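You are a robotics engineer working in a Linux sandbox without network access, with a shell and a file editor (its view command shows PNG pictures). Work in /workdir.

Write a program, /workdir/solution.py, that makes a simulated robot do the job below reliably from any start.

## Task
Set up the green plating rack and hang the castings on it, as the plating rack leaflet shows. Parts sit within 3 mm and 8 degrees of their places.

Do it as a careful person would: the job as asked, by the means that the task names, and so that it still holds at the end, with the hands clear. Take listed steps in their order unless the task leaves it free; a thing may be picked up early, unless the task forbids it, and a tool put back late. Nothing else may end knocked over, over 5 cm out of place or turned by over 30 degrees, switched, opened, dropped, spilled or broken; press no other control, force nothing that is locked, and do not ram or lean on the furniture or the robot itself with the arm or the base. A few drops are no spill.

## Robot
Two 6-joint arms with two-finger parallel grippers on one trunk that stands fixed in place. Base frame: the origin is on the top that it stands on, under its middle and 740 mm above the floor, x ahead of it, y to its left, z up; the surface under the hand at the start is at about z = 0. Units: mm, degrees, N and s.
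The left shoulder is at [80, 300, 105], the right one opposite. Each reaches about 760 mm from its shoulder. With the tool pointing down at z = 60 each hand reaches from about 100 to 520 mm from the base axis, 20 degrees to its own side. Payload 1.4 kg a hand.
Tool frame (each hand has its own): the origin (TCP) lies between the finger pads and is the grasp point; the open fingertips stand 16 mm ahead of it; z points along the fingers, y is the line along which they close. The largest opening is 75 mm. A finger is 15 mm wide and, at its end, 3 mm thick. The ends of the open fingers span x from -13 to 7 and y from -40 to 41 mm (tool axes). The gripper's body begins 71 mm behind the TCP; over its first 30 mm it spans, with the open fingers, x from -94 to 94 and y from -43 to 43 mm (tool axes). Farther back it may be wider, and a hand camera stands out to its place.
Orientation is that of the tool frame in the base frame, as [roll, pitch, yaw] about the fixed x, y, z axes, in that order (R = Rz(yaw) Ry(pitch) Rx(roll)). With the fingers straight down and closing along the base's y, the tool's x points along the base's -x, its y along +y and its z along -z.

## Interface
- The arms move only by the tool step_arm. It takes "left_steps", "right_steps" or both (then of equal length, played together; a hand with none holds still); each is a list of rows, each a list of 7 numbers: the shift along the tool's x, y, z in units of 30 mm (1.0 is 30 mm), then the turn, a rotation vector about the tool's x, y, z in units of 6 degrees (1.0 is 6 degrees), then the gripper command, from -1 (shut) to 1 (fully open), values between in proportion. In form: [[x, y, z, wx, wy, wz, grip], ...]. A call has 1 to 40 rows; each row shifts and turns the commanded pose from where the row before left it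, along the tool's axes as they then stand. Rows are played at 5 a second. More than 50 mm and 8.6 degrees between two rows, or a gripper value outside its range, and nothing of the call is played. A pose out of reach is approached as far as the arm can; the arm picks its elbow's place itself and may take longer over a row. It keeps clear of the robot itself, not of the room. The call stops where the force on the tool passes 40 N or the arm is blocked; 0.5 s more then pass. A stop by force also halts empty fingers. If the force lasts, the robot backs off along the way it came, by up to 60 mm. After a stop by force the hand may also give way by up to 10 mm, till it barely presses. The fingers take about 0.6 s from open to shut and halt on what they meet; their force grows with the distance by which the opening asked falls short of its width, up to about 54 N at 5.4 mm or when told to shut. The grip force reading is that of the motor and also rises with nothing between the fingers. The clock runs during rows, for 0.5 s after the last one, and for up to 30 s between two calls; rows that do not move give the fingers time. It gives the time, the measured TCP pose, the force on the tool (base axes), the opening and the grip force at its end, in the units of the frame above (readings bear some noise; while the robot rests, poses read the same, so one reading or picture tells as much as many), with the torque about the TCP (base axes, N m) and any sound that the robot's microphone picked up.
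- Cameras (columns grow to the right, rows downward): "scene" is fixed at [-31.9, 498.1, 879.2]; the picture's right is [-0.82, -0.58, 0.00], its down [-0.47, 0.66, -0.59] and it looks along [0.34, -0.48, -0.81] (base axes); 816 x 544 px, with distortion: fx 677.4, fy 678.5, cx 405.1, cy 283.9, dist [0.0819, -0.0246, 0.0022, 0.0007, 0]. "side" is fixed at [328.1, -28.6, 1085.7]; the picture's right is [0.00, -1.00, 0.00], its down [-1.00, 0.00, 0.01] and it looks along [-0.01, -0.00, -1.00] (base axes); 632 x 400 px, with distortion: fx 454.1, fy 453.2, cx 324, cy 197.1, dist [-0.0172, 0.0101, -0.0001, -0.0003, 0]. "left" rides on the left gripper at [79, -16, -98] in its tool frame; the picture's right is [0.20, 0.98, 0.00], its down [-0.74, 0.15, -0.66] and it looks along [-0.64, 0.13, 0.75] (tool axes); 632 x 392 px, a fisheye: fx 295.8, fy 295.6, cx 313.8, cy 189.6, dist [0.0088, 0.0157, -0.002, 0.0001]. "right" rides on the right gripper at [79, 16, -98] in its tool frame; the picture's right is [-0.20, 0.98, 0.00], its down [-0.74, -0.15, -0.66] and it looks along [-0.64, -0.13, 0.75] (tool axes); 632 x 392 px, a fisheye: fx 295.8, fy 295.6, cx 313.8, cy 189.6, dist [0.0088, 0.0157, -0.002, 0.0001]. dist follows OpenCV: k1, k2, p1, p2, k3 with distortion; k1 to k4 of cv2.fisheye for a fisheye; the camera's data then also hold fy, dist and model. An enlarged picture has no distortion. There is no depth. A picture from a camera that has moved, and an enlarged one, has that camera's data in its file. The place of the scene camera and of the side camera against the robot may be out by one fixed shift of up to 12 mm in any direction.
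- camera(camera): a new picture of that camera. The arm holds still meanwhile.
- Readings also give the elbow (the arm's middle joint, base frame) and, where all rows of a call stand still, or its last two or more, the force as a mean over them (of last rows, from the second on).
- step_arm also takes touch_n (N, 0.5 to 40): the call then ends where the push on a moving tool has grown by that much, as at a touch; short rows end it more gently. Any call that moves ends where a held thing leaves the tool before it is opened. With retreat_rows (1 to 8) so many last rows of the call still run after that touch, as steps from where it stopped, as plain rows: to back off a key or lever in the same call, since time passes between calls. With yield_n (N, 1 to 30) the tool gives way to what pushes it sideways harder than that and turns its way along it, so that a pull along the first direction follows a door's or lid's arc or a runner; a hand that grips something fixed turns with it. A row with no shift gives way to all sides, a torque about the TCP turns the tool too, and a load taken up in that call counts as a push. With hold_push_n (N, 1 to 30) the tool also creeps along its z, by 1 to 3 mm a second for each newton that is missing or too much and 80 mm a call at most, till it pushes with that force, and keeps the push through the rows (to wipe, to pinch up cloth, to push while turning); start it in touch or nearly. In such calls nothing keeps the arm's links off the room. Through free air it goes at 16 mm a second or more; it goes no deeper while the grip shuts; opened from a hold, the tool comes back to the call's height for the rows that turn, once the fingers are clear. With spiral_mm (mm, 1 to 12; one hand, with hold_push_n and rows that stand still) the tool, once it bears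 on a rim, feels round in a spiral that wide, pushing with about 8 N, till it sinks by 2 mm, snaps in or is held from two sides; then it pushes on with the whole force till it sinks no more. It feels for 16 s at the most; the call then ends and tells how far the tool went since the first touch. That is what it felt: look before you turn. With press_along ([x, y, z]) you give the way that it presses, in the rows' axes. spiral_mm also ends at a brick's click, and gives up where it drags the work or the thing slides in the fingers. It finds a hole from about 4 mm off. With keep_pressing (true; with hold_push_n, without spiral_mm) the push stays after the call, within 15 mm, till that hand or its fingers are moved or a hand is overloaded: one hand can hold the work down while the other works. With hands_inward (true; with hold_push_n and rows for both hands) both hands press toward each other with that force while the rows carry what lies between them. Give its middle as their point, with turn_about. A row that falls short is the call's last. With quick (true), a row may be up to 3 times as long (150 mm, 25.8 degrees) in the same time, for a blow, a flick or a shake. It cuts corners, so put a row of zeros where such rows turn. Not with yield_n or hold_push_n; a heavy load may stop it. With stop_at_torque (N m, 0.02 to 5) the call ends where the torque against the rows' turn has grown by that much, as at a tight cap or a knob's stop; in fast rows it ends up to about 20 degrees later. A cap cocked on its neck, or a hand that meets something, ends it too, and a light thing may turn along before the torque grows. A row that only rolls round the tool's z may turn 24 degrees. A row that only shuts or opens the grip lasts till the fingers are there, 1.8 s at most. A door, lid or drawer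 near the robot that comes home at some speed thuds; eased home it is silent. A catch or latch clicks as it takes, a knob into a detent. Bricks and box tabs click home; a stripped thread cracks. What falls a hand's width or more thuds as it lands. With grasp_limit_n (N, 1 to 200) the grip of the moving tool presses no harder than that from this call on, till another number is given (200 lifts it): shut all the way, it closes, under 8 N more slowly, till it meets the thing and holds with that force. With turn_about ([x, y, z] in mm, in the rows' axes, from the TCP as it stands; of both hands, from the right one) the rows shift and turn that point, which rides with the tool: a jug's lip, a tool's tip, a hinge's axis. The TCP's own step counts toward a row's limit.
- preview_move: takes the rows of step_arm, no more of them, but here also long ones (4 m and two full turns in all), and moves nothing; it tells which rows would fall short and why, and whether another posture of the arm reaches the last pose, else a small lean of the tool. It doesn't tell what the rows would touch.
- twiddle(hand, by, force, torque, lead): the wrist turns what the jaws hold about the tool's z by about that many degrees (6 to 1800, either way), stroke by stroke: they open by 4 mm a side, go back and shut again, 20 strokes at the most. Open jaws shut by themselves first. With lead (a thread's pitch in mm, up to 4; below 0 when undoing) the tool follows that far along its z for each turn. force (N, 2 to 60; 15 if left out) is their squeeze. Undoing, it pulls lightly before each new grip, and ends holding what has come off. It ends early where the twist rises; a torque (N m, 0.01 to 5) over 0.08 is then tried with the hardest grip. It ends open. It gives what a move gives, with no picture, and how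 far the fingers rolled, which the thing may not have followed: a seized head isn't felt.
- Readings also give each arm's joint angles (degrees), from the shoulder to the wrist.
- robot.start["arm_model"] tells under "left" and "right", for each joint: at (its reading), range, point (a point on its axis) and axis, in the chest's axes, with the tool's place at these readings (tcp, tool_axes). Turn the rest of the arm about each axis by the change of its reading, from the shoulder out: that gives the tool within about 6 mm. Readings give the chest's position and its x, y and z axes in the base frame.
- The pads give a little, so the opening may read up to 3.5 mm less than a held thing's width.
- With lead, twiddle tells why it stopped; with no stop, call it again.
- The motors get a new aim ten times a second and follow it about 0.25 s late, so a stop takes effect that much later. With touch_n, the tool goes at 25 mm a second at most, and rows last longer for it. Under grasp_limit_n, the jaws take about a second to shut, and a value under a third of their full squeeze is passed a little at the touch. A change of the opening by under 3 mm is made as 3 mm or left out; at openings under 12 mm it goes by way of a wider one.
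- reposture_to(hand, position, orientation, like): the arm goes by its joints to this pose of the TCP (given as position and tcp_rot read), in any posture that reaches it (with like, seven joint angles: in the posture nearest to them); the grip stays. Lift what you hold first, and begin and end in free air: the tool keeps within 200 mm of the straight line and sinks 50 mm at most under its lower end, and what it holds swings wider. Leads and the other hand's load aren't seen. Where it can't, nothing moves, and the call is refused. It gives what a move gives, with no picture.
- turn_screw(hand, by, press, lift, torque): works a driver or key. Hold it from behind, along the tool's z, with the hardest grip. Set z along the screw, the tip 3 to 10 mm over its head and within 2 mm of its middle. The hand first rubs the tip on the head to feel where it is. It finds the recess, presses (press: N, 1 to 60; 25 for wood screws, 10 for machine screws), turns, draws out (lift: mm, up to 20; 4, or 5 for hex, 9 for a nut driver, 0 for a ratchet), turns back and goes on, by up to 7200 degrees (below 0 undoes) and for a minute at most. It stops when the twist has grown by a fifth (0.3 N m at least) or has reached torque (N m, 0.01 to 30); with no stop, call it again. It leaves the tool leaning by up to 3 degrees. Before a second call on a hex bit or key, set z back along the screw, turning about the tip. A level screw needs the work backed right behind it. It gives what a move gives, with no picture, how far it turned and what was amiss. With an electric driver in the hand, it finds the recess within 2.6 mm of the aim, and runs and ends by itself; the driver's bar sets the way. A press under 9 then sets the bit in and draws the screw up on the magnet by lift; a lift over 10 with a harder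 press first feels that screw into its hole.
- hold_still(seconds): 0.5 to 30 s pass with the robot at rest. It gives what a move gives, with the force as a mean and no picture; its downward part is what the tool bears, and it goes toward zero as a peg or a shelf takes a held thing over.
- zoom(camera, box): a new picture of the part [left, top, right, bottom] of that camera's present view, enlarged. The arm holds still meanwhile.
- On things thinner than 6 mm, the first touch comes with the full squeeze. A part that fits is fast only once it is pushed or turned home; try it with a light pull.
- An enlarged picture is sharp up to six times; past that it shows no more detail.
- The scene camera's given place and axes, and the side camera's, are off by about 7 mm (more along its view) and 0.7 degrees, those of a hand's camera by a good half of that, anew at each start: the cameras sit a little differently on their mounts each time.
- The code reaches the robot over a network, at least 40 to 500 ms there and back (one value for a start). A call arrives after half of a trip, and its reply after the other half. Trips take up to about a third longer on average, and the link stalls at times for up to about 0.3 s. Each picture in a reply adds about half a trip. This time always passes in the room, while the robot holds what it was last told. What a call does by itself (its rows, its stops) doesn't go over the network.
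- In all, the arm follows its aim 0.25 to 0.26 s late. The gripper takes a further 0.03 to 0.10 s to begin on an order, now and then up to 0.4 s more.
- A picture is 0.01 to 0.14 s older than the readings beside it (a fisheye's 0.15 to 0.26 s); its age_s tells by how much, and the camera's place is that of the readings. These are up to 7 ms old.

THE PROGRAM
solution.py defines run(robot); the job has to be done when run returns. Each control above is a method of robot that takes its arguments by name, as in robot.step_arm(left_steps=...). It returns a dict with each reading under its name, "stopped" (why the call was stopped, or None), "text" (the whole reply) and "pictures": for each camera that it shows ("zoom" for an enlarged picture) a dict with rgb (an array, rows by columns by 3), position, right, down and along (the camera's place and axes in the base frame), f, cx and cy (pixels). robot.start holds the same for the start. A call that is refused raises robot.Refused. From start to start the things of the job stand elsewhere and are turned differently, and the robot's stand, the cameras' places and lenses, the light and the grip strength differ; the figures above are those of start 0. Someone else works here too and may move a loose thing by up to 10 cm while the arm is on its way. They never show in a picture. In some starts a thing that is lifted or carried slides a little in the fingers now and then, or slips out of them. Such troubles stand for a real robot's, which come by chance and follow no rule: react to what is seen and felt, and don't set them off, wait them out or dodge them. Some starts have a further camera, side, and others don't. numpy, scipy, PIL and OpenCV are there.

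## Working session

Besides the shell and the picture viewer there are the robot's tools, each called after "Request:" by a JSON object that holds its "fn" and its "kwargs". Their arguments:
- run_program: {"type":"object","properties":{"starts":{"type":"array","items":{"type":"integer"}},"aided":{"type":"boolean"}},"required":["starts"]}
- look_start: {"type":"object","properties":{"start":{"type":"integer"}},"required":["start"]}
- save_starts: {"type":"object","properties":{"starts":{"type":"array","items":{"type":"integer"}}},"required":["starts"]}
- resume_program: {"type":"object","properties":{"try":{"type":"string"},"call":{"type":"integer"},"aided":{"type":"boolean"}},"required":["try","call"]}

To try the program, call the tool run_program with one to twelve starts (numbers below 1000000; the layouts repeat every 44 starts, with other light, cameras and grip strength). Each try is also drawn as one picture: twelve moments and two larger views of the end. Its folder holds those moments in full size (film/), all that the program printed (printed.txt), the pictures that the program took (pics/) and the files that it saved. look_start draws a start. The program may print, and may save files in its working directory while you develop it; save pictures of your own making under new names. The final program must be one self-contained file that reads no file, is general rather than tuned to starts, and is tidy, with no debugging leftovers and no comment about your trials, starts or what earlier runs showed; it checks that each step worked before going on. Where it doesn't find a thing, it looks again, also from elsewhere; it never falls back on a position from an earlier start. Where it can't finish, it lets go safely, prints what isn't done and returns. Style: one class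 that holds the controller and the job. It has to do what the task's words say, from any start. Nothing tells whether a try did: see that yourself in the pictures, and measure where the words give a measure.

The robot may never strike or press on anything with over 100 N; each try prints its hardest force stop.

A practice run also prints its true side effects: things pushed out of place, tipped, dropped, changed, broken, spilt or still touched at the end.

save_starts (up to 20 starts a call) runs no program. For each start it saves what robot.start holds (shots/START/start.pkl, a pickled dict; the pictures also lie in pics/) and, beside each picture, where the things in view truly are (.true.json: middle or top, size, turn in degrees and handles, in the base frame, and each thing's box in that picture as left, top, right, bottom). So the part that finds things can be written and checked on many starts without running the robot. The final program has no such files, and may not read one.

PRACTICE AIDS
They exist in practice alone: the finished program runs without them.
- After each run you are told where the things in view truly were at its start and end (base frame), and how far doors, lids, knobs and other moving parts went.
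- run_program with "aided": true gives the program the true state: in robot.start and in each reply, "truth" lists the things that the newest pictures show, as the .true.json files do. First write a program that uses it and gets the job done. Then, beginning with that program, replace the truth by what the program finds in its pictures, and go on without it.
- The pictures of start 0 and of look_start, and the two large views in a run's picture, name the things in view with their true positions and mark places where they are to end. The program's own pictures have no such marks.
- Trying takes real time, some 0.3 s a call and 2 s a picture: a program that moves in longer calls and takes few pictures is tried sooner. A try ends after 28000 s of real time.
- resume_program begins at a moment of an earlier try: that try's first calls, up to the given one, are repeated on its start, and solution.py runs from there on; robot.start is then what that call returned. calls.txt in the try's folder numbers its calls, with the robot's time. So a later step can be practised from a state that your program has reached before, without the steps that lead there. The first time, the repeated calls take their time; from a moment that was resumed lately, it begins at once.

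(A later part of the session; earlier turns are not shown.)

```bash
cd /workdir && cat src/p4.py
```

```text
    # ------------------------------------------------------------ looking

    def camera_pose(self, name):
        if name in self.fixed:
            return self.fixed[name]
        arm = self.arms[name == 'right']
        return self.tool_pose(arm) @ arm.mount

    def raw_pixels(self, name, points):
        """Where points lie in a camera's own, distorted picture, and which of them are inside it."""
        lens, local = self.lenses[name], apply(inv(self.camera_pose(name)), points)
        local[:, 2] = np.maximum(local[:, 2], norm(local[:, :2], axis=1) / (1.1 if name in self.fixed else 5))
        matrix = np.array([[lens['f'], 0, lens['cx']], [0, lens.get('fy', lens['f']), lens['cy']], [0, 0, 1.]])
        dist = np.array(lens.get('dist', np.zeros(5)), float)
        model = cv2.fisheye if len(dist) == 4 else cv2
        at = model.projectPoints(local[:, None], np.zeros(3), np.zeros(3), matrix, dist)[0][:, 0]
        return at, ((at > 0) & (at < lens['rgb'].shape[1::-1])).all(1)

    def take_view(self, name, middle, size, focal_limit=np.inf):
        """An enlarged picture of that part of the camera's own."""
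        whole = np.array(self.lenses[name]['rgb'].shape[1::-1])
        largest = whole if name in self.fixed else whole[[1, 1]]
        size = largest * np.clip((size / largest).max(), whole[0] / 6 / largest[0], 1)
        corner = np.clip(middle - size / 2, 0, whole - size)
        picture = self.robot.zoom(camera=name, box=[int(v) for v in (*corner, *(corner + size))])['pictures']['zoom']
        scale = min(1., focal_limit / picture['f'])
        view = Bag(name=name, rgb=cv2.resize(picture['rgb'], None, fx=scale, fy=scale, interpolation=cv2.INTER_AREA),
                   f=picture['f'] * scale, centre=(np.array([picture['cx'], picture['cy']]) + .5) * scale - .5,
                   pose=self.camera_pose(name), cache={})
        view.hidden = self.robot_mask(view)
        return view

    def robot_mask(self, view, postures=None):
        """What the robot covers in a view, as it stands or with these arms, joint readings and tool poses."""
        postures = postures or [(arm, arm.q, self.tool_pose(arm)) for arm in self.arms]
        balls = np.vstack([MAST] + [self.body_balls(arm, q, tool, 0, 0) for arm, q, tool in postures if arm.name != view.name])
        balls = balls[(balls[:, 3] > 15) & (apply(inv(view.pose), balls[:, :3])[:, 2] > balls[:, 3])]
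        mask = paint(view, balls[:, None, :3] + balls[:, None, 3:] * 1.15 * unit([*CORNERS, *np.eye(3), *-np.eye(3)]))
        for arm, _, tool in postures:
            mask |= grown(paint(view, hand_shape(arm.opening).hulls, tool), 1.5 + view.f / norm((tool - view.pose)[:3, 3]))
        return mask

    def look_at(self, name, points, margin, detail=5):
        """A view of these points and so many mm around them, with at most `detail` pixels a mm."""
        at, inside = self.raw_pixels(name, points)
        if not inside.any():
            inside[:] = True
        distance = np.median(norm(np.asarray(points)[inside] - self.camera_pose(name)[:3, 3], axis=1))
        low, high = at[inside].min(0), at[inside].max(0)
        return self.take_view(name, (low + high) / 2, high - low + 2 * margin * self.lenses[name]['f'] / distance,
                              detail * distance)

    def wide_views(self, name):
        width, height = self.lenses[name]['rgb'].shape[1::-1]
        middles = [width / 2] if name in self.fixed else [.37 * width, .63 * width]
        return [self.take_view(name, np.array([x, height / 2]), np.array([width, height])) for x in middles]

    def masked(self, view, *shown, margin=2):
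        """What the robot and the known things, other than the tray and those `shown`, cover in a view."""
        mask = np.zeros_like(view.hidden)
        for thing in self.things:
            if thing.kind != 'tray' and all(thing is not x for x in shown):
                paint(view, SHAPES[thing.kind].hulls, thing.pose, mask)
        return grown(mask, margin) | view.hidden

    def masked_for(self, view, part):
        """What hides a part in a view, or would be taken for it."""
        mask, colour = np.zeros_like(view.hidden), SHAPES[part.kind].colour
        for thing in self.things:
            if thing is not part:
                shape = SHAPES[thing.kind]
                alike = colour == shape.colour or {colour, shape.colour} == {'copper', 'gold'}
                paint(view, shape.hulls, thing.pose, mask, None if alike else part.pose[:3, 3])
        return grown(mask, 2) | view.hidden

    def carry_along(self):
        """Brings up to date the poses of the rack, of what is on it and of what the hands hold."""
        self.rack.pose = frame(*self.errors[-3:-1], rz=self.errors[-1])
        for thing in self.things:
            if thing.seat:
                thing.pose = self.rack.pose @ thing.on_rack
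        for arm in self.arms:
            if arm.held:
                arm.held.pose = self.tool_pose(arm) @ arm.hold

    # ------------------------------------------------------------ the rack as a gauge

    def doubt_rack(self, shift, turn):
        self.errors_cov[-3:, -3:] += np.diag(np.square([shift, shift, turn]))

    def move_rack_to(self, pose):
        self.errors[-3:] = *pose[:2, 3], heading(pose)
        self.doubt_rack(8, 2)
        self.carry_along()

    def find_rack(self):
        """Looks for the frame anywhere on the table."""
        for left, right in ((75, 0), (30, 0), (75, 50)):
            self.park(self.arms[0], left)
            self.park(self.arms[1], right)
            for name in self.fixed:
                wide = self.wide_views(name)[0]
                guesses = rack_guesses(wide)
                view = self.look_at(name, apply(guesses[0], SHAPES['frame'].balls[:, :3]), 40)
                found = best_fit(view, SHAPES['frame'], guesses, [9, 9, 9, .7, .7, 4], view.hidden)
                if found.score > .5 and found.count > 300:
                    self.move_rack_to(found.pose)
                    return
        raise Setback('the rack is not to be seen')

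    def gauge_shape(self):
        """The frame together with the bars that sit in it."""
        frame_shape, bar = SHAPES['frame'], SHAPES['bar']
        shifts = [thing.seat.pose[:3, 3] for thing in self.seated('bar')]
        edges = bar.edges[abs(bar.edges[:, 1]) < 96][::2]
        return Bag(edges=np.vstack([frame_shape.edges] + [edges + np.r_[shift, np.zeros(10)] for shift in shifts]),
                   hulls=np.vstack([frame_shape.hulls] + [bar.hulls + shift for shift in shifts]), colour='green')

    def sight_rack(self, arm, near=None):
        """Measures the rack with a hand's camera, which corrects both the rack's pose and the arm's errors."""
        arm.trim = np.eye(4)
        self.carry_along()
        points, lens = apply(self.rack.pose, SHAPES['frame'].balls[:, :3]), self.lenses[arm.name]
        if near is None:
            at, inside = self.raw_pixels(arm.name, points)
            column = np.clip(at[inside, 0].mean() - lens['cx'], -70, 70) if inside.any() else 0
            view = self.take_view(arm.name, np.array([lens['cx'] + column, lens['cy']]), np.full(2, np.inf))
        else:
            view = self.look_at(arm.name, np.vstack([points[norm(points - near, axis=1) < 135], near + 25 * CORNERS]), 8)
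        shape = self.gauge_shape()

        def seen(errors):
            return inv(self.tool_pose(arm, errors=errors) @ arm.mount) @ frame(*errors[-3:-1], rz=errors[-1])

        before = self.errors.copy(), self.errors_cov.copy()
        for doubt, noise in (((.2, .05), .4), ((1, .3), 1.2), ((6, 2), 1.2), (None, 1.2)):
            if doubt:
                self.doubt_rack(*doubt)
            else:
                self.move_rack_to(best_fit(view, shape, rack_guesses(view), [6, 6, 2, .5, .5, 4],
                                           view.hidden).pose)
            back = inv(seen(self.errors))
            rows = np.array([twist(back @ seen(self.errors + nudge)) / .05 for nudge in .05 * np.eye(len(self.errors))]).T
            cov = rows @ self.errors_cov @ rows.T + spread([noise] * 3 + [noise / 3] * 3, back)
            found = fit(view, shape, self.rack.pose, cov, self.masked(view, self.rack, *self.seated('bar')),
                        (20, 15, 11, 8, 6, 4, 3, 3))
            change = twist(inv(self.rack.pose) @ found.pose)
            if found.score > .55 and found.count > 40 and change @ inv(cov) @ change < 30:
                gain = self.errors_cov @ rows.T @ inv(cov)
                self.errors += gain @ change
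                self.errors_cov -= gain @ (cov - found.cov) @ gain.T
                self.carry_along()
                view.pose = self.rack.pose @ inv(found.pose) @ view.pose
                arm.trim = inv(self.tool_pose(arm)) @ view.pose @ inv(arm.mount)
                self.carry_along()
                return view
        self.errors, self.errors_cov = before
        self.carry_along()
        raise Setback(f'the {arm.name} hand does not see the rack where it was')

    def sight_fingers(self, arm):
        """Measures how a hand's camera sits on it."""
        shape, tool = hand_shape(arm.opening), self.tool_pose(arm)
        view = self.look_at(arm.name, apply(tool, shape.edges[:, :3]), 13)
        carry, nothing = carrier(arm.mount), np.zeros_like(view.hidden)
        cov = carry @ arm.mount_cov @ carry.T
        loose = cov + spread([.2, .2, .6, .05, .05, .05], arm.mount)
        starts = [slide(view, shape, tool @ frame(*depth * arm.mount[:3, 2]), loose, nothing)
                  for depth in np.linspace(-4.5, 4.5, 15) * np.sqrt(arm.mount_cov[2, 2])]
        found = fit(view, shape, tool, loose, nothing, (16, 12, 9, 7, 5, 4, 3), max(starts, key=lambda start: start[0])[1])
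        if found.score > .6:
            gain = cov @ inv(loose)
            arm.mount = inv(frame(*gain @ twist(inv(tool) @ found.pose))) @ arm.mount
            arm.mount_cov = inv(carry) @ (cov - gain @ (loose - found.cov) @ gain.T) @ inv(carry).T

    def viewpoints(self, arm):
        """Postures, well clear of everything and unlike each other, from which a hand sees the whole rack."""
        others = self.robot_balls([self.other(arm)])
        rng, middle, good = np.random.default_rng(0), apply(self.rack.pose, [0, 0, 110]), []
        for q in rng.uniform([-75, -22, 70, 25, -45, -80], [75, 25, 125, 82, 45, 80], (2500, 6)):
            tool = self.tool_pose(arm, q)
            seen = apply(inv(tool @ arm.mount), middle)
            if 230 < norm(seen) < 430 and (abs(seen[:2] / seen[2] - [0, -.15]) < [.45, .25]).all() and seen[2] > 0:
                balls = self.body_balls(arm, q, tool, 75)
                sideways = abs(balls[:, 1] - (middle[1] + 300 * arm.side) / 2).max() - abs(middle[1] - 300 * arm.side) / 2
                if balls[:, 2].min() > 105 and sideways < 90 and balls[:, 0].max() < middle[0] + 30 \
                        and self.gap(balls, others - [0, 0, 0, 20], enough=45) >= 45:
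                    good.append(q)
        chosen = sorted(good, key=lambda q: norm(q - arm.q))[:1]
        while good and len(chosen) < 7:
            chosen.append(max(good, key=lambda q: min(norm(q - taken) for taken in chosen)))
        return chosen

    def calibrate_arm(self, arm):
        sightings = 0
        for q in self.viewpoints(arm):
            try:
                self.travel(arm, q, 75)
                if arm.mount_cov[2, 2] > .5 ** 2:
                    self.sight_fingers(arm)
                self.sight_rack(arm)
                sightings += 1
            except Setback as setback:
                print(setback)
            if sightings == 5:
                break
        self.park(arm)

    def gauged_view(self, name):
        """A fixed camera's view of the rack, with the camera's pose measured against it; None if that fails."""
        view = self.look_at(name, apply(self.rack.pose, SHAPES['frame'].balls[:, :3]), 30)
        cov = spread([8, 8, 10, .6, .6, .6], inv(self.rack.pose) @ view.pose)
        found = fit(view, self.gauge_shape(), self.rack.pose, cov, self.masked(view, self.rack, *self.seated('bar')))
        view.pose = self.rack.pose @ inv(found.pose) @ view.pose
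        return view if found.score > .5 and found.count > 200 else None

    # ------------------------------------------------------------ finding the loose parts

    def loose(self, kind):
        return [thing for thing in self.things if thing.kind == kind and not thing.seat]

    def seated(self, kind):
        return [thing for thing in self.things if thing.kind == kind and thing.seat]

    def missing(self, kind):
        return sum(seat.kind == kind for seat in self.seats) - sum(thing.kind == kind for thing in self.things)

    def note(self, kind, pose):
        self.things.append(Bag(kind=kind, pose=pose, seat=None, on_rack=None, place=None))

    def forget(self, thing):
        self.things = [other for other in self.things if other is not thing]
        self.in_doubt = True
        if thing.seat:
            thing.seat.thing = None

    def top_under(self, point):
        """The height of the tray, of the rack's plate or of the table at a point."""
        tops = [(tray.pose, [80, 76], 12.) for tray in self.loose('tray')] + [(self.rack.pose, [85, 125], 4.)]
        return next((top for pose, half, top in tops if (abs(apply(inv(pose), point)[:2]) < half).all()), 0.)

    def identify(self, view, kind, blob):
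        """The pose in which a part of this kind explains a patch best."""
        shape, hidden, top = SHAPES[kind], self.masked(view), self.top_under(blob.middle)
        pixel, guesses = project(view, blob.middle), []
        if kind == 'bar':
            spare = max(0, 231 - blob.length) / 2
            turns = [frame(rz=blob.heading + 90) @ frame(y=shift) for shift in {0, -spare, spare}]
        else:
            turns = [frame(rz=yaw) for yaw in range(0, 360 if kind == 'hook' else 180, 15)]
        for number, rest in enumerate(resting(kind)):
            in_slot = kind in RADIUS and number == 0 and top == 12
            for turn in turns[:1] if kind in RADIUS and number else turns:
                pose = frame(z=5 if in_slot else top) @ turn @ rest
                middle = pose[:3, :3] @ shape.edges[:, :3].mean(0) + [0, 0, pose[2, 3]]
                guesses.append(frame(*(ground(view, pixel, middle[2]) - middle)) @ pose)
        found = best_fit(view, shape, guesses, [4, 4, 1, 1.5, 1.5, 3 if kind == 'bar' else 9], hidden)
        if kind == 'bar':
            turned = frame(*found.pose[:3, 3], rz=180) @ frame(*-found.pose[:3, 3]) @ found.pose
            found.pose = max(found.pose, turned, key=lambda pose: support(view, SHAPES['prongs'], pose, hidden))
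        return found

    def tray_guesses(self, wide):
        """Where the tray may be, going by its gold hoops or else by where it was last."""
        gold = [blob.middle for blob in self.warm_blobs(wide) if blob.gold]
        gold = np.array([at for at in gold if sum(norm(at - other) < 135 for other in gold) > 2])
        if len(gold) < 3:
            return [slide(wide, SHAPES['tray'], tray.pose @ frame(rz=turn), spread([50, 50, .1, .1, .1, .1]),
                          self.masked(wide))[1] for tray in self.loose('tray') for turn in range(-30, 31, 6)]
        along = np.linalg.svd(gold - gold.mean(0))[2][0]
        middle = ground(wide, project(wide, gold.mean(0)), 22) * [1, 1, 0]
        return [frame(*middle, rz=np.degrees(np.arctan2(along[1], along[0])) + flip) @ frame(shift, 4)
                for flip in (0, 180) for shift in (0, -20, 20)]

    def find_tray(self, wide):
        """Finds the tray and the hoops that stand in its slots."""
        guesses = self.tray_guesses(wide)
        if not guesses:
            return
        view = self.look_at(wide.name, np.vstack([apply(guess, SHAPES['tray'].hulls[0]) for guess in guesses]), 12)
        found = best_fit(view, SHAPES['tray'], guesses, [3, 3, .7, .2, .2, 3], self.masked(view))
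        if found.score < .35:
            return
        ways = [found.pose, found.pose @ frame(rz=180)]
        if not self.loose('tray'):
            self.note('tray', max(ways, key=lambda way: sum(support(view, SHAPES[kind], way @ slot, view.hidden)
                                                            for kind, slot in TRAY_SLOTS)))
        tray = self.loose('tray')[0]
        tray.pose = max(ways, key=lambda way: way[:, 0] @ tray.pose[:, 0])
        for kind, slot in TRAY_SLOTS:
            guess = tray.pose @ slot
            if self.missing(kind) > 0 and all(norm((hoop.pose - guess)[:3, 3]) > 15 for hoop in self.loose(kind)):
                found = fit(view, SHAPES[kind], guess, spread([1, 1.5, .7, .1, .1, .1]), self.masked(view))
                if found.score > .35 and found.count > 40:
                    self.note(kind, found.pose)

    def warm_blobs(self, wide):
        found = [blob for blob in blobs(wide, (tint(wide, 'copper') > .22) & (self.masked(wide) == 0), 10)
                 if 14 < blob.length < 110]
        for blob in found:
            red, green, blue = blob.rgb
            blob.hue = (green - blue) / (red - blue)
            blob.gold = blob.hue > .56
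        return [blob for blob in found if blob.hue > .18]

    def find_parts(self, wide):
        """Adds the parts that a wide view shows and that are not known yet."""
        if self.missing('medium hoop') or self.missing('large hoop'):
            self.find_tray(wide)
        self.map_clutter()
        green = (tint(wide, 'green') > .14) & (self.masked(wide, margin=3) == 0)
        leads = [(blob, ['bar']) for blob in blobs(wide, green, 9) if 110 < blob.length < 300 and blob.width < 60]
        leads += [(blob, ['medium hoop'] if blob.gold else ['ring', 'hook']) for blob in self.warm_blobs(wide)]
        for blob, kinds in sorted(leads, key=lambda lead: self.clutter_at(lead[0].middle)):
            if not any(self.missing(kind) for kind in kinds) or self.clutter_at(blob.middle) > 22:
                continue
            ends = apply(frame(*blob.middle, rz=blob.heading), CORNERS * [blob.length / 2, blob.width / 2, 0])
            view = self.look_at(wide.name, ends, 35)
            kind, found = max(((kind, self.identify(view, kind, blob)) for kind in kinds), key=lambda x: x[1].score)
            whole = len(outline(view, SHAPES[kind], found.pose, np.zeros_like(view.hidden))[0])
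            if found.score > .62 and found.count > .6 * whole and self.missing(kind):
                self.note(kind, found.pose)

    def clutter_at(self, point):
        """How deep a point lies within things that are not the job's."""
        cell = np.round((point[:2] - MAP_LOW) / MAP_CELL).astype(int)
        return self.clutter_depth[tuple(cell)] if ((cell >= 0) & (cell < self.clutter_depth.shape)).all() else np.inf

    def seen_cells(self, masks):
        return np.any([sample(np.uint8(mask), project(view, MAP_CELLS)) > 0 for view, mask in zip(self.overviews, masks)], 0)

    def map_walls(self):
        """Takes a wall to stand wherever the bare table is seen to end at a wide, plain surface."""
        bare = ndimage.binary_opening(self.seen_cells(view.bare for view in self.overviews), np.ones((5, 5)))
        plain = ndimage.binary_opening(self.seen_cells(view.plain for view in self.overviews), np.ones((13, 13)))
        sides = ConvexHull(np.vstack([HOME_GROUND, MAP_CELLS[bare][:, :2]])).equations
        beyond = MAP_CELLS[..., :2] @ sides[:, :2].T + sides[:, 2]
        strips = np.where(abs(beyond.max(-1) - 90) < 80, beyond.argmax(-1), -1)
        self.walls = sides[[plain[strips == k].sum() > .15 * (strips == k).sum() for k in range(len(sides))]]

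    def map_clutter(self):
        """Maps where no fixed camera sees the bare table: leaflets, walls and whatever else stands about."""
        self.map_walls()
        for view in self.overviews:
            paint(view, [CORNERS * [88, 128, 5]], self.rack.pose, view.known)
            for thing in self.things:
                view.known |= grown(paint(view, SHAPES[thing.kind].hulls, thing.pose), 4)
        bare = self.seen_cells(view.bare for view in self.overviews)
        self.open_table = ndimage.binary_erosion(ndimage.binary_closing(bare, np.ones((8, 8))), iterations=2)
        taken = self.seen_cells(view.taken & (view.known == 0) for view in self.overviews)
        clutter = cv2.morphologyEx((taken & ~bare).astype(np.uint8), cv2.MORPH_OPEN, np.ones((2, 2), np.uint8))
        clutter = ndimage.binary_fill_holes(cv2.morphologyEx(clutter, cv2.MORPH_CLOSE, np.ones((5, 5), np.uint8)))
        clutter = ndimage.binary_opening(clutter, np.ones((4, 4)))
        if clutter.any():
            inside = ndimage.distance_transform_edt(clutter) * MAP_CELL
            outside, nearest = ndimage.distance_transform_edt(~clutter, return_indices=True)
            labels = ndimage.label(clutter)[0]
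            self.clutter_depth = inside - outside * MAP_CELL
            self.clutter_tall = np.isin(labels, labels[inside > 36])[tuple(nearest)] & (MAP_CELLS[..., 0] > 130)

    def overview(self, name):
        """A fixed camera's whole view, which is kept for the map."""
        wide = self.wide_views(name)[0]
        wide.bare, wide.taken, wide.plain = table_and_clutter(wide)
        wide.known = wide.hidden.copy()
        self.overviews = self.overviews[-5:] + [wide]
        return wide

    def survey(self):
        """Looks afresh, from one stance of the arms after another, until every loose part is known."""
        self.things = [thing for thing in self.things if thing.seat or thing.kind not in PARTS]
        self.overviews, self.in_doubt = [], False
        stances = [(75, 0, self.fixed), (-45, 45, [*self.fixed, 'left', 'right']), (0, 0, ['left', 'right', *self.fixed]),
                   (-75, 75, ['left', 'right']), (40, -40, ['left', 'right', *self.fixed])]
        for left, right, names in stances:
            self.park(self.arms[0], left)
            self.park(self.arms[1], right)
            wides = {name: [self.overview(name)] for name in names if name in self.fixed}
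            for name in names:
                for wide in wides.get(name) or self.wide_views(name):
                    self.find_parts(wide)
                    if not any(self.missing(kind) for kind in PARTS):
                        self.map_clutter()
                        return

    def raise_arm(self, arm):
        self.get_in_step(arm)
        self.sight_fingers(arm)
        self.drive(arm, [arm.q + [0, -22, 0, 0, 0, 0], PARKED - [0, 0, 15, 0, 0, 0], PARKED])

    def get_ready(self):
        """Finds the rack, and calibrates the arms and the cameras on it."""
        for name in self.fixed:
            self.overview(name)
        self.map_walls()
        self.find_rack()
        self.things = [self.rack]
        for arm in self.arms:
            self.calibrate_arm(arm)
        self.park(self.arms[0], 75)
        for name in self.fixed:
            if view := self.gauged_view(name):
                self.fixed[name] = view.pose
```

```bash
cd /workdir && sed -n 1,290p src/p5.py
```

```text
    # ------------------------------------------------------------ planning

    def way_in(self, kind, tool, on_rack):
        """The tool's poses, from far to near, by which it comes to `tool`."""
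        if on_rack:
            high = THREADING.get(kind)
            shifts = [(-42, 0, high + 5), (-21, 0, high), (-2, 0, high)] if high else [(0, 0, 34), (0, 0, 23)]
            shifts = np.array(shifts) @ self.rack.pose[:3, :3].T
        else:
            shifts = np.outer([45, 25, 9], unit(UP - tool[:3, 1] * tool[2, 1]))
        return [frame(*shift) @ tool for shift in shifts] + [tool]

    def best_reach(self, arm, kind, pose, grasp, on_rack, ignored=None):
        """The best tool pose for a grasp on a part at `pose`, with its cost; None if there is no room or reach."""
        others = self.robot_balls([])
        offsets = self.errors[arm.part][:6]
        tools = pose @ LIKENESSES[kind] @ grasp.pose
        q = angles_for(arm.side, tools) - offsets
        costs = 5 * abs(np.arcsin(np.clip(tools[:, 2, 1], -1, 1))) + norm(q[:, 4:] / [70, 120], axis=1)
        costs[(leeway(q) < .5) | (tools[:, 2, 2] > .1)] = np.inf
        best = None
        for tool, cost in sorted(zip(tools, costs), key=lambda pair: pair[1]):
            poses = self.way_in(kind, tool, on_rack)[::-1] + [tool @ frame(z=-BACK_OFF)] * on_rack
            if best and cost >= best.cost:
                break
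            path = angles_for(arm.side, np.array(poses))
            path += self.solve(arm, tool) - path[0]
            spare, room, doubtful = leeway(path).min(), 2.5, False
            if spare < 1:
                continue
            cramped = arm.body_room - min(self.body_gap(arm, angles) for angles in path[[0, -1]])
            cost += max(0, 9 - spare) / 3 + max(0, 65 - path[0, 2]) / 8 + max(0, cramped + 20) / 8
            if cramped > 25 or best and cost >= best.cost:
                continue
            for at, angles in zip(poses, path):
                balls = self.body_balls(arm, angles, at, grasp.width + SPARE_OPENING)
                room = self.gap(balls, others, [ignored], room)
                doubtful |= self.clutter_gap(balls, True) < 0
                if room < -1.5:
                    break
            else:
                cost += (2.5 - room) / 2 + 4 * doubtful + TIGHT * (room < 0 or spare < 3 or cramped > 0)
                if not best or cost < best.cost:
                    best = Bag(tool=tool, cost=cost)
        return best

    def best_turn(self, seat, yaw):
        """The best arm and grasp for turning a hook that stands in its socket by `yaw` off its heading."""
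        options = []
        for arm, grasp in itertools.product(self.arms, TURNING_GRASPS):
            reaches = list(itertools.takewhile(bool, (
                self.best_reach(arm, 'hook', self.rack.pose @ seat.pose @ frame(rz=angle), grasp, True, seat.thing)
                for angle in (yaw, yaw / 2, 0))))
            if len(reaches) == 3:
                options.append(Bag(arm=arm, grasp=grasp, cost=grasp.cost + max(reach.cost for reach in reaches)))
        return cheapest(options)

    def best_seating(self, arm, seat, grasp):
        """How a part held so goes into its seat.  A hook may go in askew if it can be turned afterwards."""
        for yaw in sorted(range(-120, 121, 10), key=abs) if seat.kind == 'hook' else [0]:
            reach = self.best_reach(arm, seat.kind, self.rack.pose @ seat.pose @ frame(rz=yaw), grasp, True, arm.held)
            if reach and (yaw == 0 or self.best_turn(seat, yaw)):
                reach.cost += abs(yaw) / 30 + 2 * (yaw != 0)
                return reach
        return None

    def free_places(self, thing):
        """Poses on the bare table at which a part could be set down, nearest first."""
        balls, others = SHAPES[thing.kind].balls, self.robot_balls(self.arms)
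        rests = resting(thing.kind)
        now = 1 if thing.kind == 'hook' else int(np.argmax([rest[2, :3] @ thing.pose[2, :3] for rest in rests]))
        spots = np.mgrid[170:440:45., -400:410:45.].reshape(2, -1).T
        for spot in sorted(spots, key=lambda spot: norm(spot - thing.pose[:2, 3])):
            for number, yaw in itertools.product({0, now}, range(0, 360, 30)):
                pose = frame(*spot, rz=yaw) @ rests[number]
                around = np.c_[apply(pose, balls[:, :3])[:, :2], np.full((len(balls), 2), 27)]
                if self.open_table[map_cells(around)].all() and self.gap(around, others, [thing], 0.) >= 0:
                    yield pose

    def tries_with(self, arm, grasp, pose):
        return sum(name == arm.name and tried is grasp and norm(at - pose[:3, 3]) < 15 for name, tried, at in self.tries)

    def plan(self, seat):
        """Which part to take for a seat, with which arm and grasp, and where to set it down first if need be."""
        kind = seat.kind
        finals = [(arm, grasp, reach.cost) for arm, grasp in itertools.product(self.arms, GRASPS[kind])
                  if (reach := self.best_seating(arm, seat, grasp))]

        def picks(thing, pose, choices):
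            return [Bag(arm=arm, grasp=grasp, thing=thing, via=None,
                        cost=cost + grasp.cost + reach.cost + pose[0, 3] / 100 + 4 * self.tries_with(arm, grasp, pose))
                    for arm, grasp, cost in choices if (reach := self.best_reach(arm, kind, pose, grasp, False, thing))]

        options = [pick for thing in self.loose(kind) for pick in picks(thing, thing.pose, finals)]
        if not finals or any(pick.cost < TIGHT for pick in options):
            return cheapest(options)
        for thing in self.loose(kind):
            enough = len(options) + 12
            shifts = itertools.product(self.arms, GRASPS[kind] + SHIFTING_GRASPS * (kind == 'bar'), [0])
            firsts = sorted(picks(thing, thing.pose, shifts), key=lambda pick: pick.cost)
            for pose in self.free_places(thing) if firsts else ():
                first, down = next(((pick, reach) for pick in firsts if (
                    reach := self.best_reach(pick.arm, kind, pose, pick.grasp, False, thing))), (None, None))
                second = first and cheapest(picks(thing, pose, finals))
                if second:
                    options.append(Bag(**{**vars(first), 'via': pose, 'cost': (first.cost + down.cost) / 2 + second.cost}))
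                if len(options) > enough:
                    break
        return cheapest(options)

    # ------------------------------------------------------------ taking and placing

    def sight_part(self, arm, thing, near, doubt):
        """Measures a part anew, around the point `near`, with a hand's camera."""
        shape = CLOSE_UPS[thing.kind]
        points = apply(thing.pose, shape.balls[:, :3])
        view = self.look_at(arm.name, points[norm(points - near, axis=1) < 75], 5 + 4 * doubt,
                            3 if thing.kind == 'bar' else 4.5)
        hidden = self.masked_for(view, thing)
        turns = {'bar': [.4, .4, doubt / 2], 'hook': [1, 1, 2 * doubt]}.get(thing.kind, [.2] * 3)
        found = likeliest((best_fit(view, shape, [thing.pose], sigmas, hidden) for sigmas in (
            [doubt, doubt, doubt / 2, *turns], [2 * doubt, 2 * doubt, doubt, 1, 1, 2 * doubt])), shape.colour)
        if not found or abs(found.pose[2, 3] - thing.pose[2, 3]) > 3 * doubt:
            return False
        thing.pose = found.pose
        return True

    @staticmethod
    def holds_well(arm):
        return -3.5 < arm.opening - arm.width < 2

    def sight_held(self, arm, view=None):
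        """Measures how the part lies between the fingers, allowing for its having tipped there."""
        kind, tool = arm.held.kind, self.tool_pose(arm)
        if not self.holds_well(arm):
            raise Setback(f'the {arm.name} hand has lost the {kind}')
        points = apply(arm.hold, SHAPES[kind].balls[:, :3])
        view = view or self.look_at(arm.name, apply(tool, points[points[:, 0] > -45]), 10, 3)
        self.carry_along()
        hidden = self.masked_for(view, arm.held)

        def tipped(tip, turns):
            guess = frame(z=12, ry=tip) @ frame(z=-12) @ arm.hold
            return fit(view, CLOSE_UPS[kind], tool @ guess, spread([2.5, .5, 2.5, *turns], inv(guess) @ frame(z=12)), hidden)

        askew = 3 if kind in RADIUS else .5
        ways = [(0, [.15] * 3)] * (kind in RADIUS) + [(tip, [askew, 5, askew]) for tip in sorted(range(-75, 76, 15), key=abs)]
        found = likeliest(itertools.starmap(tipped, ways), SHAPES[kind].colour)
        if not found:
            raise Setback(f'the {kind} has shifted in the {arm.name} hand')
        arm.hold = inv(tool) @ found.pose
        self.carry_along()
        return found

    def watch(self, arm, thing, tool):
        """Stands the idle arm where its camera will see from the side a part that `arm` brings to the rack."""
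        idle, goal, shape = self.other(arm), self.solve(arm, tool), SHAPES[thing.kind]
        if arm.held:
            thing.pose = tool @ arm.hold
        middle = thing.pose[:3, 3]
        busy_ray = unit(middle - (tool @ arm.mount)[:3, 3])
        others = self.room_for(arm, tool)

        def promise(q):
            camera = self.tool_pose(idle, q) @ idle.mount
            seen = apply(inv(camera), middle)
            framed = seen[2] > 0 and (abs(seen[:2] / seen[2] - [0, -.2]) < [.6, .25]).all()
            return framed * norm(np.cross(busy_ray, unit(middle - camera[:3, 3])))

        def merit(q):
            posed = self.tool_pose(idle, q)
            balls = self.body_balls(idle, q, posed, idle.opening)
            if balls[:, 2].min() < 95 or self.gap(balls, others, [thing], 20., True) < 20:
                return -1.
            view = Bag(name=idle.name, rgb=np.zeros((200, 200)), f=500., centre=np.zeros(2), pose=posed @ idle.mount)
            view.centre = 100 - project(view, middle)
            view.hidden = self.robot_mask(view, [(idle, q, posed), (arm, goal, tool)])
            shown, whole = (len(outline(view, shape, thing.pose, hidden)[0])
                            for hidden in (self.masked_for(view, thing), 0 * view.hidden))
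            return promise(q) * shown / max(1, whole)

        best, best_merit = idle.q, merit(idle.q) if promise(idle.q) else 0.
        if best_merit < .18:
            around = np.random.default_rng(0).uniform([-35, -3, -25, -35, -35, -100], [35, 45, 25, 3, 35, 100], (3000, 6))
            postures = (q for q in PARKED + [self.idle_swing(idle) + 12 * idle.side, 0, 0, 0, 0, 0] + around
                        if promise(q) > .5)
            merits = ((q, value) for q in postures if (value := merit(q)) >= 0)
            best = max([(best, best_merit + .05), *itertools.islice(merits, 20)], key=lambda pair: pair[1])[0]
        self.carry_along()
        if best is not idle.q:
            self.travel(idle, best)

    def sight_at_rack(self, arm, thing):
        """Measures a part against the rack: across its line of sight with this hand, and along it with the other."""
        shape = CLOSE_UPS[thing.kind]
        self.carry_along()
        try:
            side_view = self.sight_rack(self.other(arm), thing.pose[:3, 3])
            side_pose = inv(self.rack.pose) @ side_view.pose
        except Setback:
            side_view = None
        view = self.sight_rack(arm)
        if arm.held:
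            found = self.sight_held(arm, view)
        else:
            ways = [[1.5] * 3 + [.15] * 3] * (thing.kind in RADIUS) + [[far] * 3 + SEAT_PLAY[thing.kind] for far in (1.5, 5)]
            found = likeliest((fit(view, shape, thing.pose, spread(way), self.masked_for(view, thing)) for way in ways),
                              shape.colour)
        if not found:
            return False
        if side_view:
            side_view.pose = self.rack.pose @ side_pose
            side_view.hidden = self.robot_mask(side_view)
            found = self.refit(side_view, shape, thing, found, view)
        thing.on_rack = inv(self.rack.pose) @ found.pose
        if arm.held:
            arm.hold = inv(self.tool_pose(arm)) @ found.pose
        self.carry_along()
        return True

    def refit(self, view, shape, thing, found, first_view):
        """Improves a fit, chiefly along the line of sight of the view that it came from."""
        camera = apply(inv(found.pose), first_view.pose[:3, 3])
        spot = np.array([0, 60 * np.sign(camera[1]) * (thing.kind == 'bar'), 0])
        ray = unit(spot - camera)
        turns = [.15] * 3 if thing.kind in RADIUS else [.4 * play for play in SEAT_PLAY[thing.kind]]
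        cov = found.cov + spread([.35] * 3 + turns, frame(*spot))
        cov[:3, :3] += 3 ** 2 * np.outer(ray, ray)
        better = fit(view, shape, found.pose, cov, self.masked_for(view, thing), (7, 5, 4, 3, 3))
        return better if better.score > GOOD_SCORE[shape.colour] else found

    def pick(self, arm, thing, grasp):
        """Closes a hand on a part, looking at it twice on the way."""
        on_rack = thing.seat is not None
        reach = self.best_reach(arm, thing.kind, thing.pose, grasp, on_rack, thing)
        if not reach:
            raise Setback(f'no room to take the {thing.kind}')
        self.make_way(arm, reach.tool)
        grip = inv(thing.pose) @ reach.tool
        self.travel(arm, self.solve(arm, self.way_in(thing.kind, reach.tool, on_rack)[0]), grasp.width + SPARE_OPENING)
        arm.way_out = [self.tool_pose(arm)]
        for doubt, part in ((4, slice(1, -1)), (1.5, slice(-1, None))):
            if on_rack:
                self.sight_rack(arm)
            elif not self.sight_part(arm, thing, reach.tool[:3, 3], doubt) and doubt > 1:
                self.forget(thing)
                raise Setback(f'the {thing.kind} is not where it was')
            self.glide(arm, self.way_in(thing.kind, thing.pose @ grip, on_rack)[part], 7.)
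        target = thing.pose @ grip
        if norm((self.tool_pose(arm) - target)[:3, 3]) > 6:
            self.in_doubt = True
            raise Setback(f'something is in the way to the {thing.kind}')
        self.settle(arm, target, target @ frame(z=12), [1.2, 1.8, 1.2, 2.5, 3, 2.5])
        hold = inv(self.tool_pose(arm)) @ thing.pose
        self.set_grip(arm, 0)
        arm.held, arm.width = thing, grasp.width
        arm.hold = arm.first_hold = frame(*(hold - inv(grip))[:3] @ grip[:, 3] * [1, 0, 1]) @ inv(grip)
        if not self.holds_well(arm):
            raise Setback(f'the fingers missed the {thing.kind}')

    def lift(self, arm):
        tool = self.tool_pose(arm)
        heights = [height for height in (20, 45) if leeway(self.solve(arm, frame(z=height) @ tool)) > 0]
        self.glide(arm, [frame(z=max(heights, default=10)) @ tool], 10., free=False)
        arm.way_out = []
        if arm.held.kind not in RADIUS or not self.holds_well(arm):
            self.sight_held(arm)

    def let_go(self, arm):
        self.carry_along()
        thing, arm.held = arm.held, None
        thing.on_rack = inv(self.rack.pose) @ thing.pose
        self.set_grip(arm, arm.width + SPARE_OPENING)
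        arm.way_out = [self.tool_pose(arm) @ frame(z=-BACK_OFF)]
        self.back_out(arm)

    def back_out(self, arm):
        poses, arm.way_out = [pose for pose in arm.way_out if leeway(self.solve(arm, pose)) > 0], []
        if poses:
            self.glide(arm, poses, 10., free=False)

    def set_down(self, arm, places):
        """Sets the held part on the table, at the handiest of these places; one that has tipped is swung down."""
        thing, places = arm.held, list(places)
        for hold in [arm.hold, arm.first_hold] + [inv(grasp.pose) for grasp in GRASPS[thing.kind] if thing.kind in RADIUS]:
            grasp = Bag(pose=inv(hold), width=arm.width)
            reaches = (self.best_reach(arm, thing.kind, pose, grasp, False, thing) for pose in places)
            if reach := cheapest(itertools.islice(filter(None, reaches), 15)):
                break
        else:
```

```bash
cd /workdir && sed -n 291,560p src/p5.py
```

```text
            raise Setback(f'no room to set the {thing.kind} down')
        target, tip = reach.tool, twist(arm.hold @ inv(hold)) * (thing.kind not in RADIUS)
        lowest = min(SHAPES[thing.kind].balls[:, :3], key=lambda point: apply(target @ arm.hold, point)[2])
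        ends = [apply(target @ frame(*share * tip) @ hold, lowest) for share in np.linspace(1, 0, 6)]
        swing = [frame(*ends[-1] - end) @ target for end in ends if ends[-1][2] - end[2] > 7] + [frame(z=7) @ target]
        self.make_way(arm, target)
        self.travel(arm, self.solve(arm, frame(z=28 / len(swing)) @ swing[0]))
        arm.way_out = [frame(z=35) @ target]
        for poses, pace in ((swing, 8.), ([target], 4.)):
            self.glide(arm, poses, pace, free=False)
            if self.tool_pose(arm)[2, 3] > poses[-1][2, 3] + 6:
                self.open_table[map_cells(apply(target @ hold, SHAPES[thing.kind].balls[:, :3]))] = False
                raise Setback(f'something is in the way of the {thing.kind}')
        self.settle(arm, target, frame(*(target @ hold)[:3, 3]), [5, 5, 1, 1.5, 1.5, 5], False)
        self.in_doubt |= hold is not arm.hold
        arm.hold = hold
        self.let_go(arm)

    def bring(self, arm, place, tolerance=None, about=np.eye(4), look=False, pace=6., free=True):
        """Brings the held part to a pose in the rack's frame, with a fresh look if asked; tells whether it got there."""
        self.glide(arm, [self.rack.pose @ place @ inv(arm.hold)], pace, free)
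        if norm(self.held_miss(arm, place, inv(arm.hold))[:3]) > 7:
            return False
        if look:
            self.sight_at_rack(arm, arm.held)
        if not tolerance:
            return True
        point = self.rack.pose @ frame(*(place @ about)[:3, 3])
        self.settle(arm, self.rack.pose @ place @ inv(arm.hold), point, tolerance, free)
        return (abs(self.held_miss(arm, place, about)) < np.add(tolerance, 1.3)).all()

    def held_miss(self, arm, place, about=np.eye(4)):
        """How far the held part's point `about` is from where it would be at `place`, in the rack's axes."""
        point = self.rack.pose @ frame(*(place @ about)[:3, 3])
        return twist(inv(point) @ self.tool_pose(arm) @ arm.hold @ inv(self.rack.pose @ place) @ point)

    def lay_bar(self, arm, place):
        """Dips the bar's near end into its pocket, slides it to the pocket's end wall, and lowers the far end."""
        end = np.sign(inv(arm.hold)[1, 3])
        corner = frame(0, end * 115.5, -9)

        def tilted(along, up, tilt):
            return place @ corner @ frame(0, end * along, up, rx=-end * tilt) @ inv(corner)

        return (self.bring(arm, tilted(-5.5, 23, 3), look=True)
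                and self.bring(arm, tilted(-5.5, 18.5, 3), [.6, 2, 1.8, .8, 2, .5], corner)
                and self.bring(arm, tilted(-5, 9, 3), [.8, 3, 2.5, .8, 2, .4], frame(y=-end * 60), free=False)
                and self.bring(arm, tilted(2, 8, 3), pace=3., free=False)
                and self.bring(arm, tilted(1.5, 0, 0), pace=3., look=True, free=False)
                and abs(self.held_miss(arm, place)[2:4]) @ [1, 2] < 9)

    def hang_casting(self, arm, place):
        """Threads the casting over the prong's lip and lowers it on to the prong."""
        high = THREADING[arm.held.kind]
        return (self.bring(arm, frame(-21, 0, high) @ place, [4, 1.8, 1.8, 4, 3, 3])
                and self.bring(arm, frame(-2, 0, high) @ place, [2, 2, 3, 4, 2.5, 2], look=True)
                and self.bring(arm, frame(-.3, 0, 1) @ place, [.6, 1.2, 1.3, 4, 2.5, 2], look=True, pace=3., free=False))

    def plant_hook(self, arm, place):
        """Lowers the hook's stem into the socket."""
        tip = frame(z=-24)
        return (self.bring(arm, frame(z=23) @ place, [.6, .6, 2, 1, 1, 3], tip, look=True)
                and self.bring(arm, frame(z=12) @ place, [1, 1, 3, 1, 1, 3], tip, pace=3., free=False)
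                and self.bring(arm, frame(z=-1) @ place, pace=3., look=True, free=False)
                and (abs(self.held_miss(arm, place)) < [3, 3, 6, 7, 7, 15]).all())

    def seat_part(self, arm, seat):
        """Carries the held part to its seat, puts it in and lets go."""
        thing = arm.held
        put = {'bar': self.lay_bar, 'hook': self.plant_hook}.get(seat.kind, self.hang_casting)
        for _ in range(5):
            reach = self.best_seating(arm, seat, Bag(pose=inv(arm.hold), width=arm.width))
            if not reach:
                break
            place = inv(self.rack.pose) @ reach.tool @ arm.hold
            self.watch(arm, thing, self.way_in(seat.kind, reach.tool, True)[-2])
            self.travel(arm, self.solve(arm, self.way_in(seat.kind, reach.tool, True)[0]))
            self.sight_held(arm, self.sight_rack(arm))
            target = self.rack.pose @ place @ inv(arm.hold)
            if abs(twist(inv(reach.tool) @ target)).max() > 7:
                continue
            arm.way_out = self.way_in(seat.kind, target, True)[-2::-1]
            if put(arm, place):
                thing.seat, seat.thing, thing.on_rack, thing.place = seat, thing, place, place
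                self.let_go(arm)
                return
            self.back_out(arm)
        raise Setback(f'the {seat.kind} does not go into its seat')

    def seat_miss(self, seat):
        """How far, in mm and in degrees, a seat's part was last seen from its place."""
        off = inv(seat.pose) @ seat.thing.on_rack
        angle = np.degrees(np.arccos(min(1, abs(off[0, 0])))) if seat.kind in RADIUS else norm(twist(off)[3:])
        return norm(off[:3, 3]), angle

    def inspect(self, arm, seat):
        """Checks with the hands' cameras that a part has stayed in its seat."""
        if not self.sight_at_rack(arm, seat.thing):
            self.forget(seat.thing)
            raise Setback(f'the {seat.kind} has not stayed in its seat')
        if seat.kind in RADIUS:
            seat.thing.on_rack = seat.thing.place

    def review(self):
        """Measures all that is on the rack with the fixed cameras, which see best how far along its prong a casting is."""
        self.park(self.arms[0], 75)
        self.park(self.arms[1])
        views = [view for name in sorted(self.fixed, reverse=True) if (view := self.gauged_view(name))]
        for thing in [seat.thing for seat in self.seats if seat.thing]:
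            shape, sightings, misses = SHAPES[thing.kind], [], 0
            shifts = [3, .5, .15] if thing.kind in RADIUS else [.5, .5, .5]
            known = Bag(pose=thing.pose, cov=spread(shifts + SEAT_PLAY[thing.kind], inv(thing.on_rack) @ frame(*thing.on_rack[:3, 3])))
            for view in views:
                found = fit(view, shape, known.pose, known.cov, self.masked_for(view, thing), (5, 4, 3, 3))
                if found.count > 25 and found.score > GOOD_SCORE[shape.colour]:
                    known = found
                    sightings.append(found)
                misses += found.count > 25 and found.score < .25
            thing.on_rack = inv(self.rack.pose) @ known.pose
            if misses and not sightings:
                print(f'a {thing.kind} has left its seat')
                self.forget(thing)
        self.carry_along()

    def turn_hook(self, seat):
        """Takes a hook that stands in its socket by the collar, and turns its curl to the back."""
        yaw = heading(seat.thing.on_rack)
        turn = self.best_turn(seat, yaw)
        if not turn:
            raise Setback('no room to turn the hook')
        arm = turn.arm
        self.pick(arm, seat.thing, turn.grasp)
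        tool = self.tool_pose(arm)
        axis = frame(*(tool @ arm.hold)[:3, 3])
        yaw = heading(inv(self.rack.pose) @ tool @ arm.hold)
        self.glide(arm, [axis @ frame(rz=-angle) @ inv(axis) @ tool for angle in np.linspace(0, yaw, 8)[1:]], 10., free=False)
        self.bring(arm, frame(z=-.5) @ seat.pose, [2, 2, 1.5, 3, 3, 1.2], free=False)
        self.let_go(arm)
        self.inspect(arm, seat)

    def take_hold(self, seat):
        """Closes the handier hand on a part that is on the rack, and gives that arm."""
        choice = cheapest([Bag(arm=arm, grasp=grasp, cost=grasp.cost + reach.cost)
                           for arm, grasp in itertools.product(self.arms, GRASPS[seat.kind])
                           if (reach := self.best_reach(arm, seat.kind, seat.thing.pose, grasp, True, seat.thing))])
        if not choice:
            raise Setback(f'no room to put the {seat.kind} right')
        self.pick(choice.arm, seat.thing, choice.grasp)
        return choice.arm

    def shift_casting(self, seat):
        """Moves a casting along its prong, and turns it square."""
        arm, thing = self.take_hold(seat), seat.thing
        for pose in (thing.on_rack, thing.place):
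            self.bring(arm, frame(z=3.5) @ pose, pace=3., free=False)
        self.bring(arm, frame(z=.8) @ thing.place, [.5, 1.2, 1.2, 4, 1.5, 1.5], pace=3., free=False)
        self.let_go(arm)
        self.inspect(arm, seat)

    def take_out(self, seat):
        """Takes a part that does not sit well off the rack again."""
        arm = self.take_hold(seat)
        arm.held.seat = seat.thing = None
        arm.way_out = self.way_in(seat.kind, self.tool_pose(arm), True)[-2::-1]
        self.back_out(arm)
        self.sight_held(arm)

    # ------------------------------------------------------------ the job

    def is_done(self, seat, limits=(2.2, 5.5)):
        return bool(seat.thing) and (np.array(self.seat_miss(seat)) < limits).all()

    def needs_work(self, seat):
        blocked = seat.base and not seat.base.thing or any(other.thing and other.base is seat for other in self.seats)
        return not self.is_done(seat) and not blocked and seat.attempts < ATTEMPTS

    def fetch(self, seat):
        """Takes up a part for a seat, or moves one to where it can be taken up the right way."""
        plan = not self.in_doubt and self.plan(seat)
        if not plan:
            self.survey()
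            plan = self.plan(seat)
        if not plan:
            seat.attempts += 3
            raise Setback(f'no {seat.kind} can be taken')
        self.tries.append((plan.arm.name, plan.grasp, plan.thing.pose[:3, 3]))
        self.pick(plan.arm, plan.thing, plan.grasp)
        self.lift(plan.arm)
        if plan.via is not None:
            self.set_down(plan.arm, [plan.via])

    def work_on(self, seat):
        if any(arm.held for arm in self.arms):
            raise Setback('a hand is not free')
        if seat.thing:
            {'bar': self.take_out, 'hook': self.turn_hook}.get(seat.kind, self.shift_casting)(seat)
        else:
            self.fetch(seat)
        for arm in self.arms:
            if arm.held:
                self.seat_part(arm, seat)
                self.inspect(arm, seat)

    def free_hand(self, arm):
        """Brings a hand clear and empty."""
        if arm.held and arm.held.seat:
            self.let_go(arm)
        if arm.held and not self.holds_well(arm):
            self.forget(arm.held)
            arm.held = None
            self.set_grip(arm, arm.width + SPARE_OPENING)
        self.back_out(arm)
        if arm.held:
            self.set_down(arm, self.free_places(arm.held))

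    def attempt(self, step, *arguments, tries=1):
        """Runs a step, again after a setback if there are tries left, and tells whether it came through."""
        for _ in range(tries):
            try:
                step(*arguments)
                return True
            except (Setback, self.robot.Refused) as setback:
                print(setback)
        return False

    def complete(self, seats):
        """Works on these seats, and checks them, till none needs any more."""
        while any(self.needs_work(seat) for seat in seats):
            for seat in seats:
                while self.needs_work(seat):
                    seat.attempts += 1
                    if not self.attempt(self.work_on, seat):
                        self.recover()
            self.attempt(self.review, tries=2)

    def recover(self):
        for arm in self.arms:
            self.attempt(self.free_hand, arm, tries=4)

    def run(self):
        for arm in self.arms:
            self.attempt(self.raise_arm, arm)
        if self.attempt(self.get_ready, tries=3):
            for step in range(len(PARTS)):
                self.complete([seat for seat in self.seats if seat.kind in PARTS[:step + 1]])
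        for seat in self.seats:
            if not self.is_done(seat, (3, 8)):
                print(f'not done: a {seat.kind} is', 'not quite in its place' if seat.thing else 'missing from the rack')


def run(robot):
    PlatingRackJob(robot).run()
```

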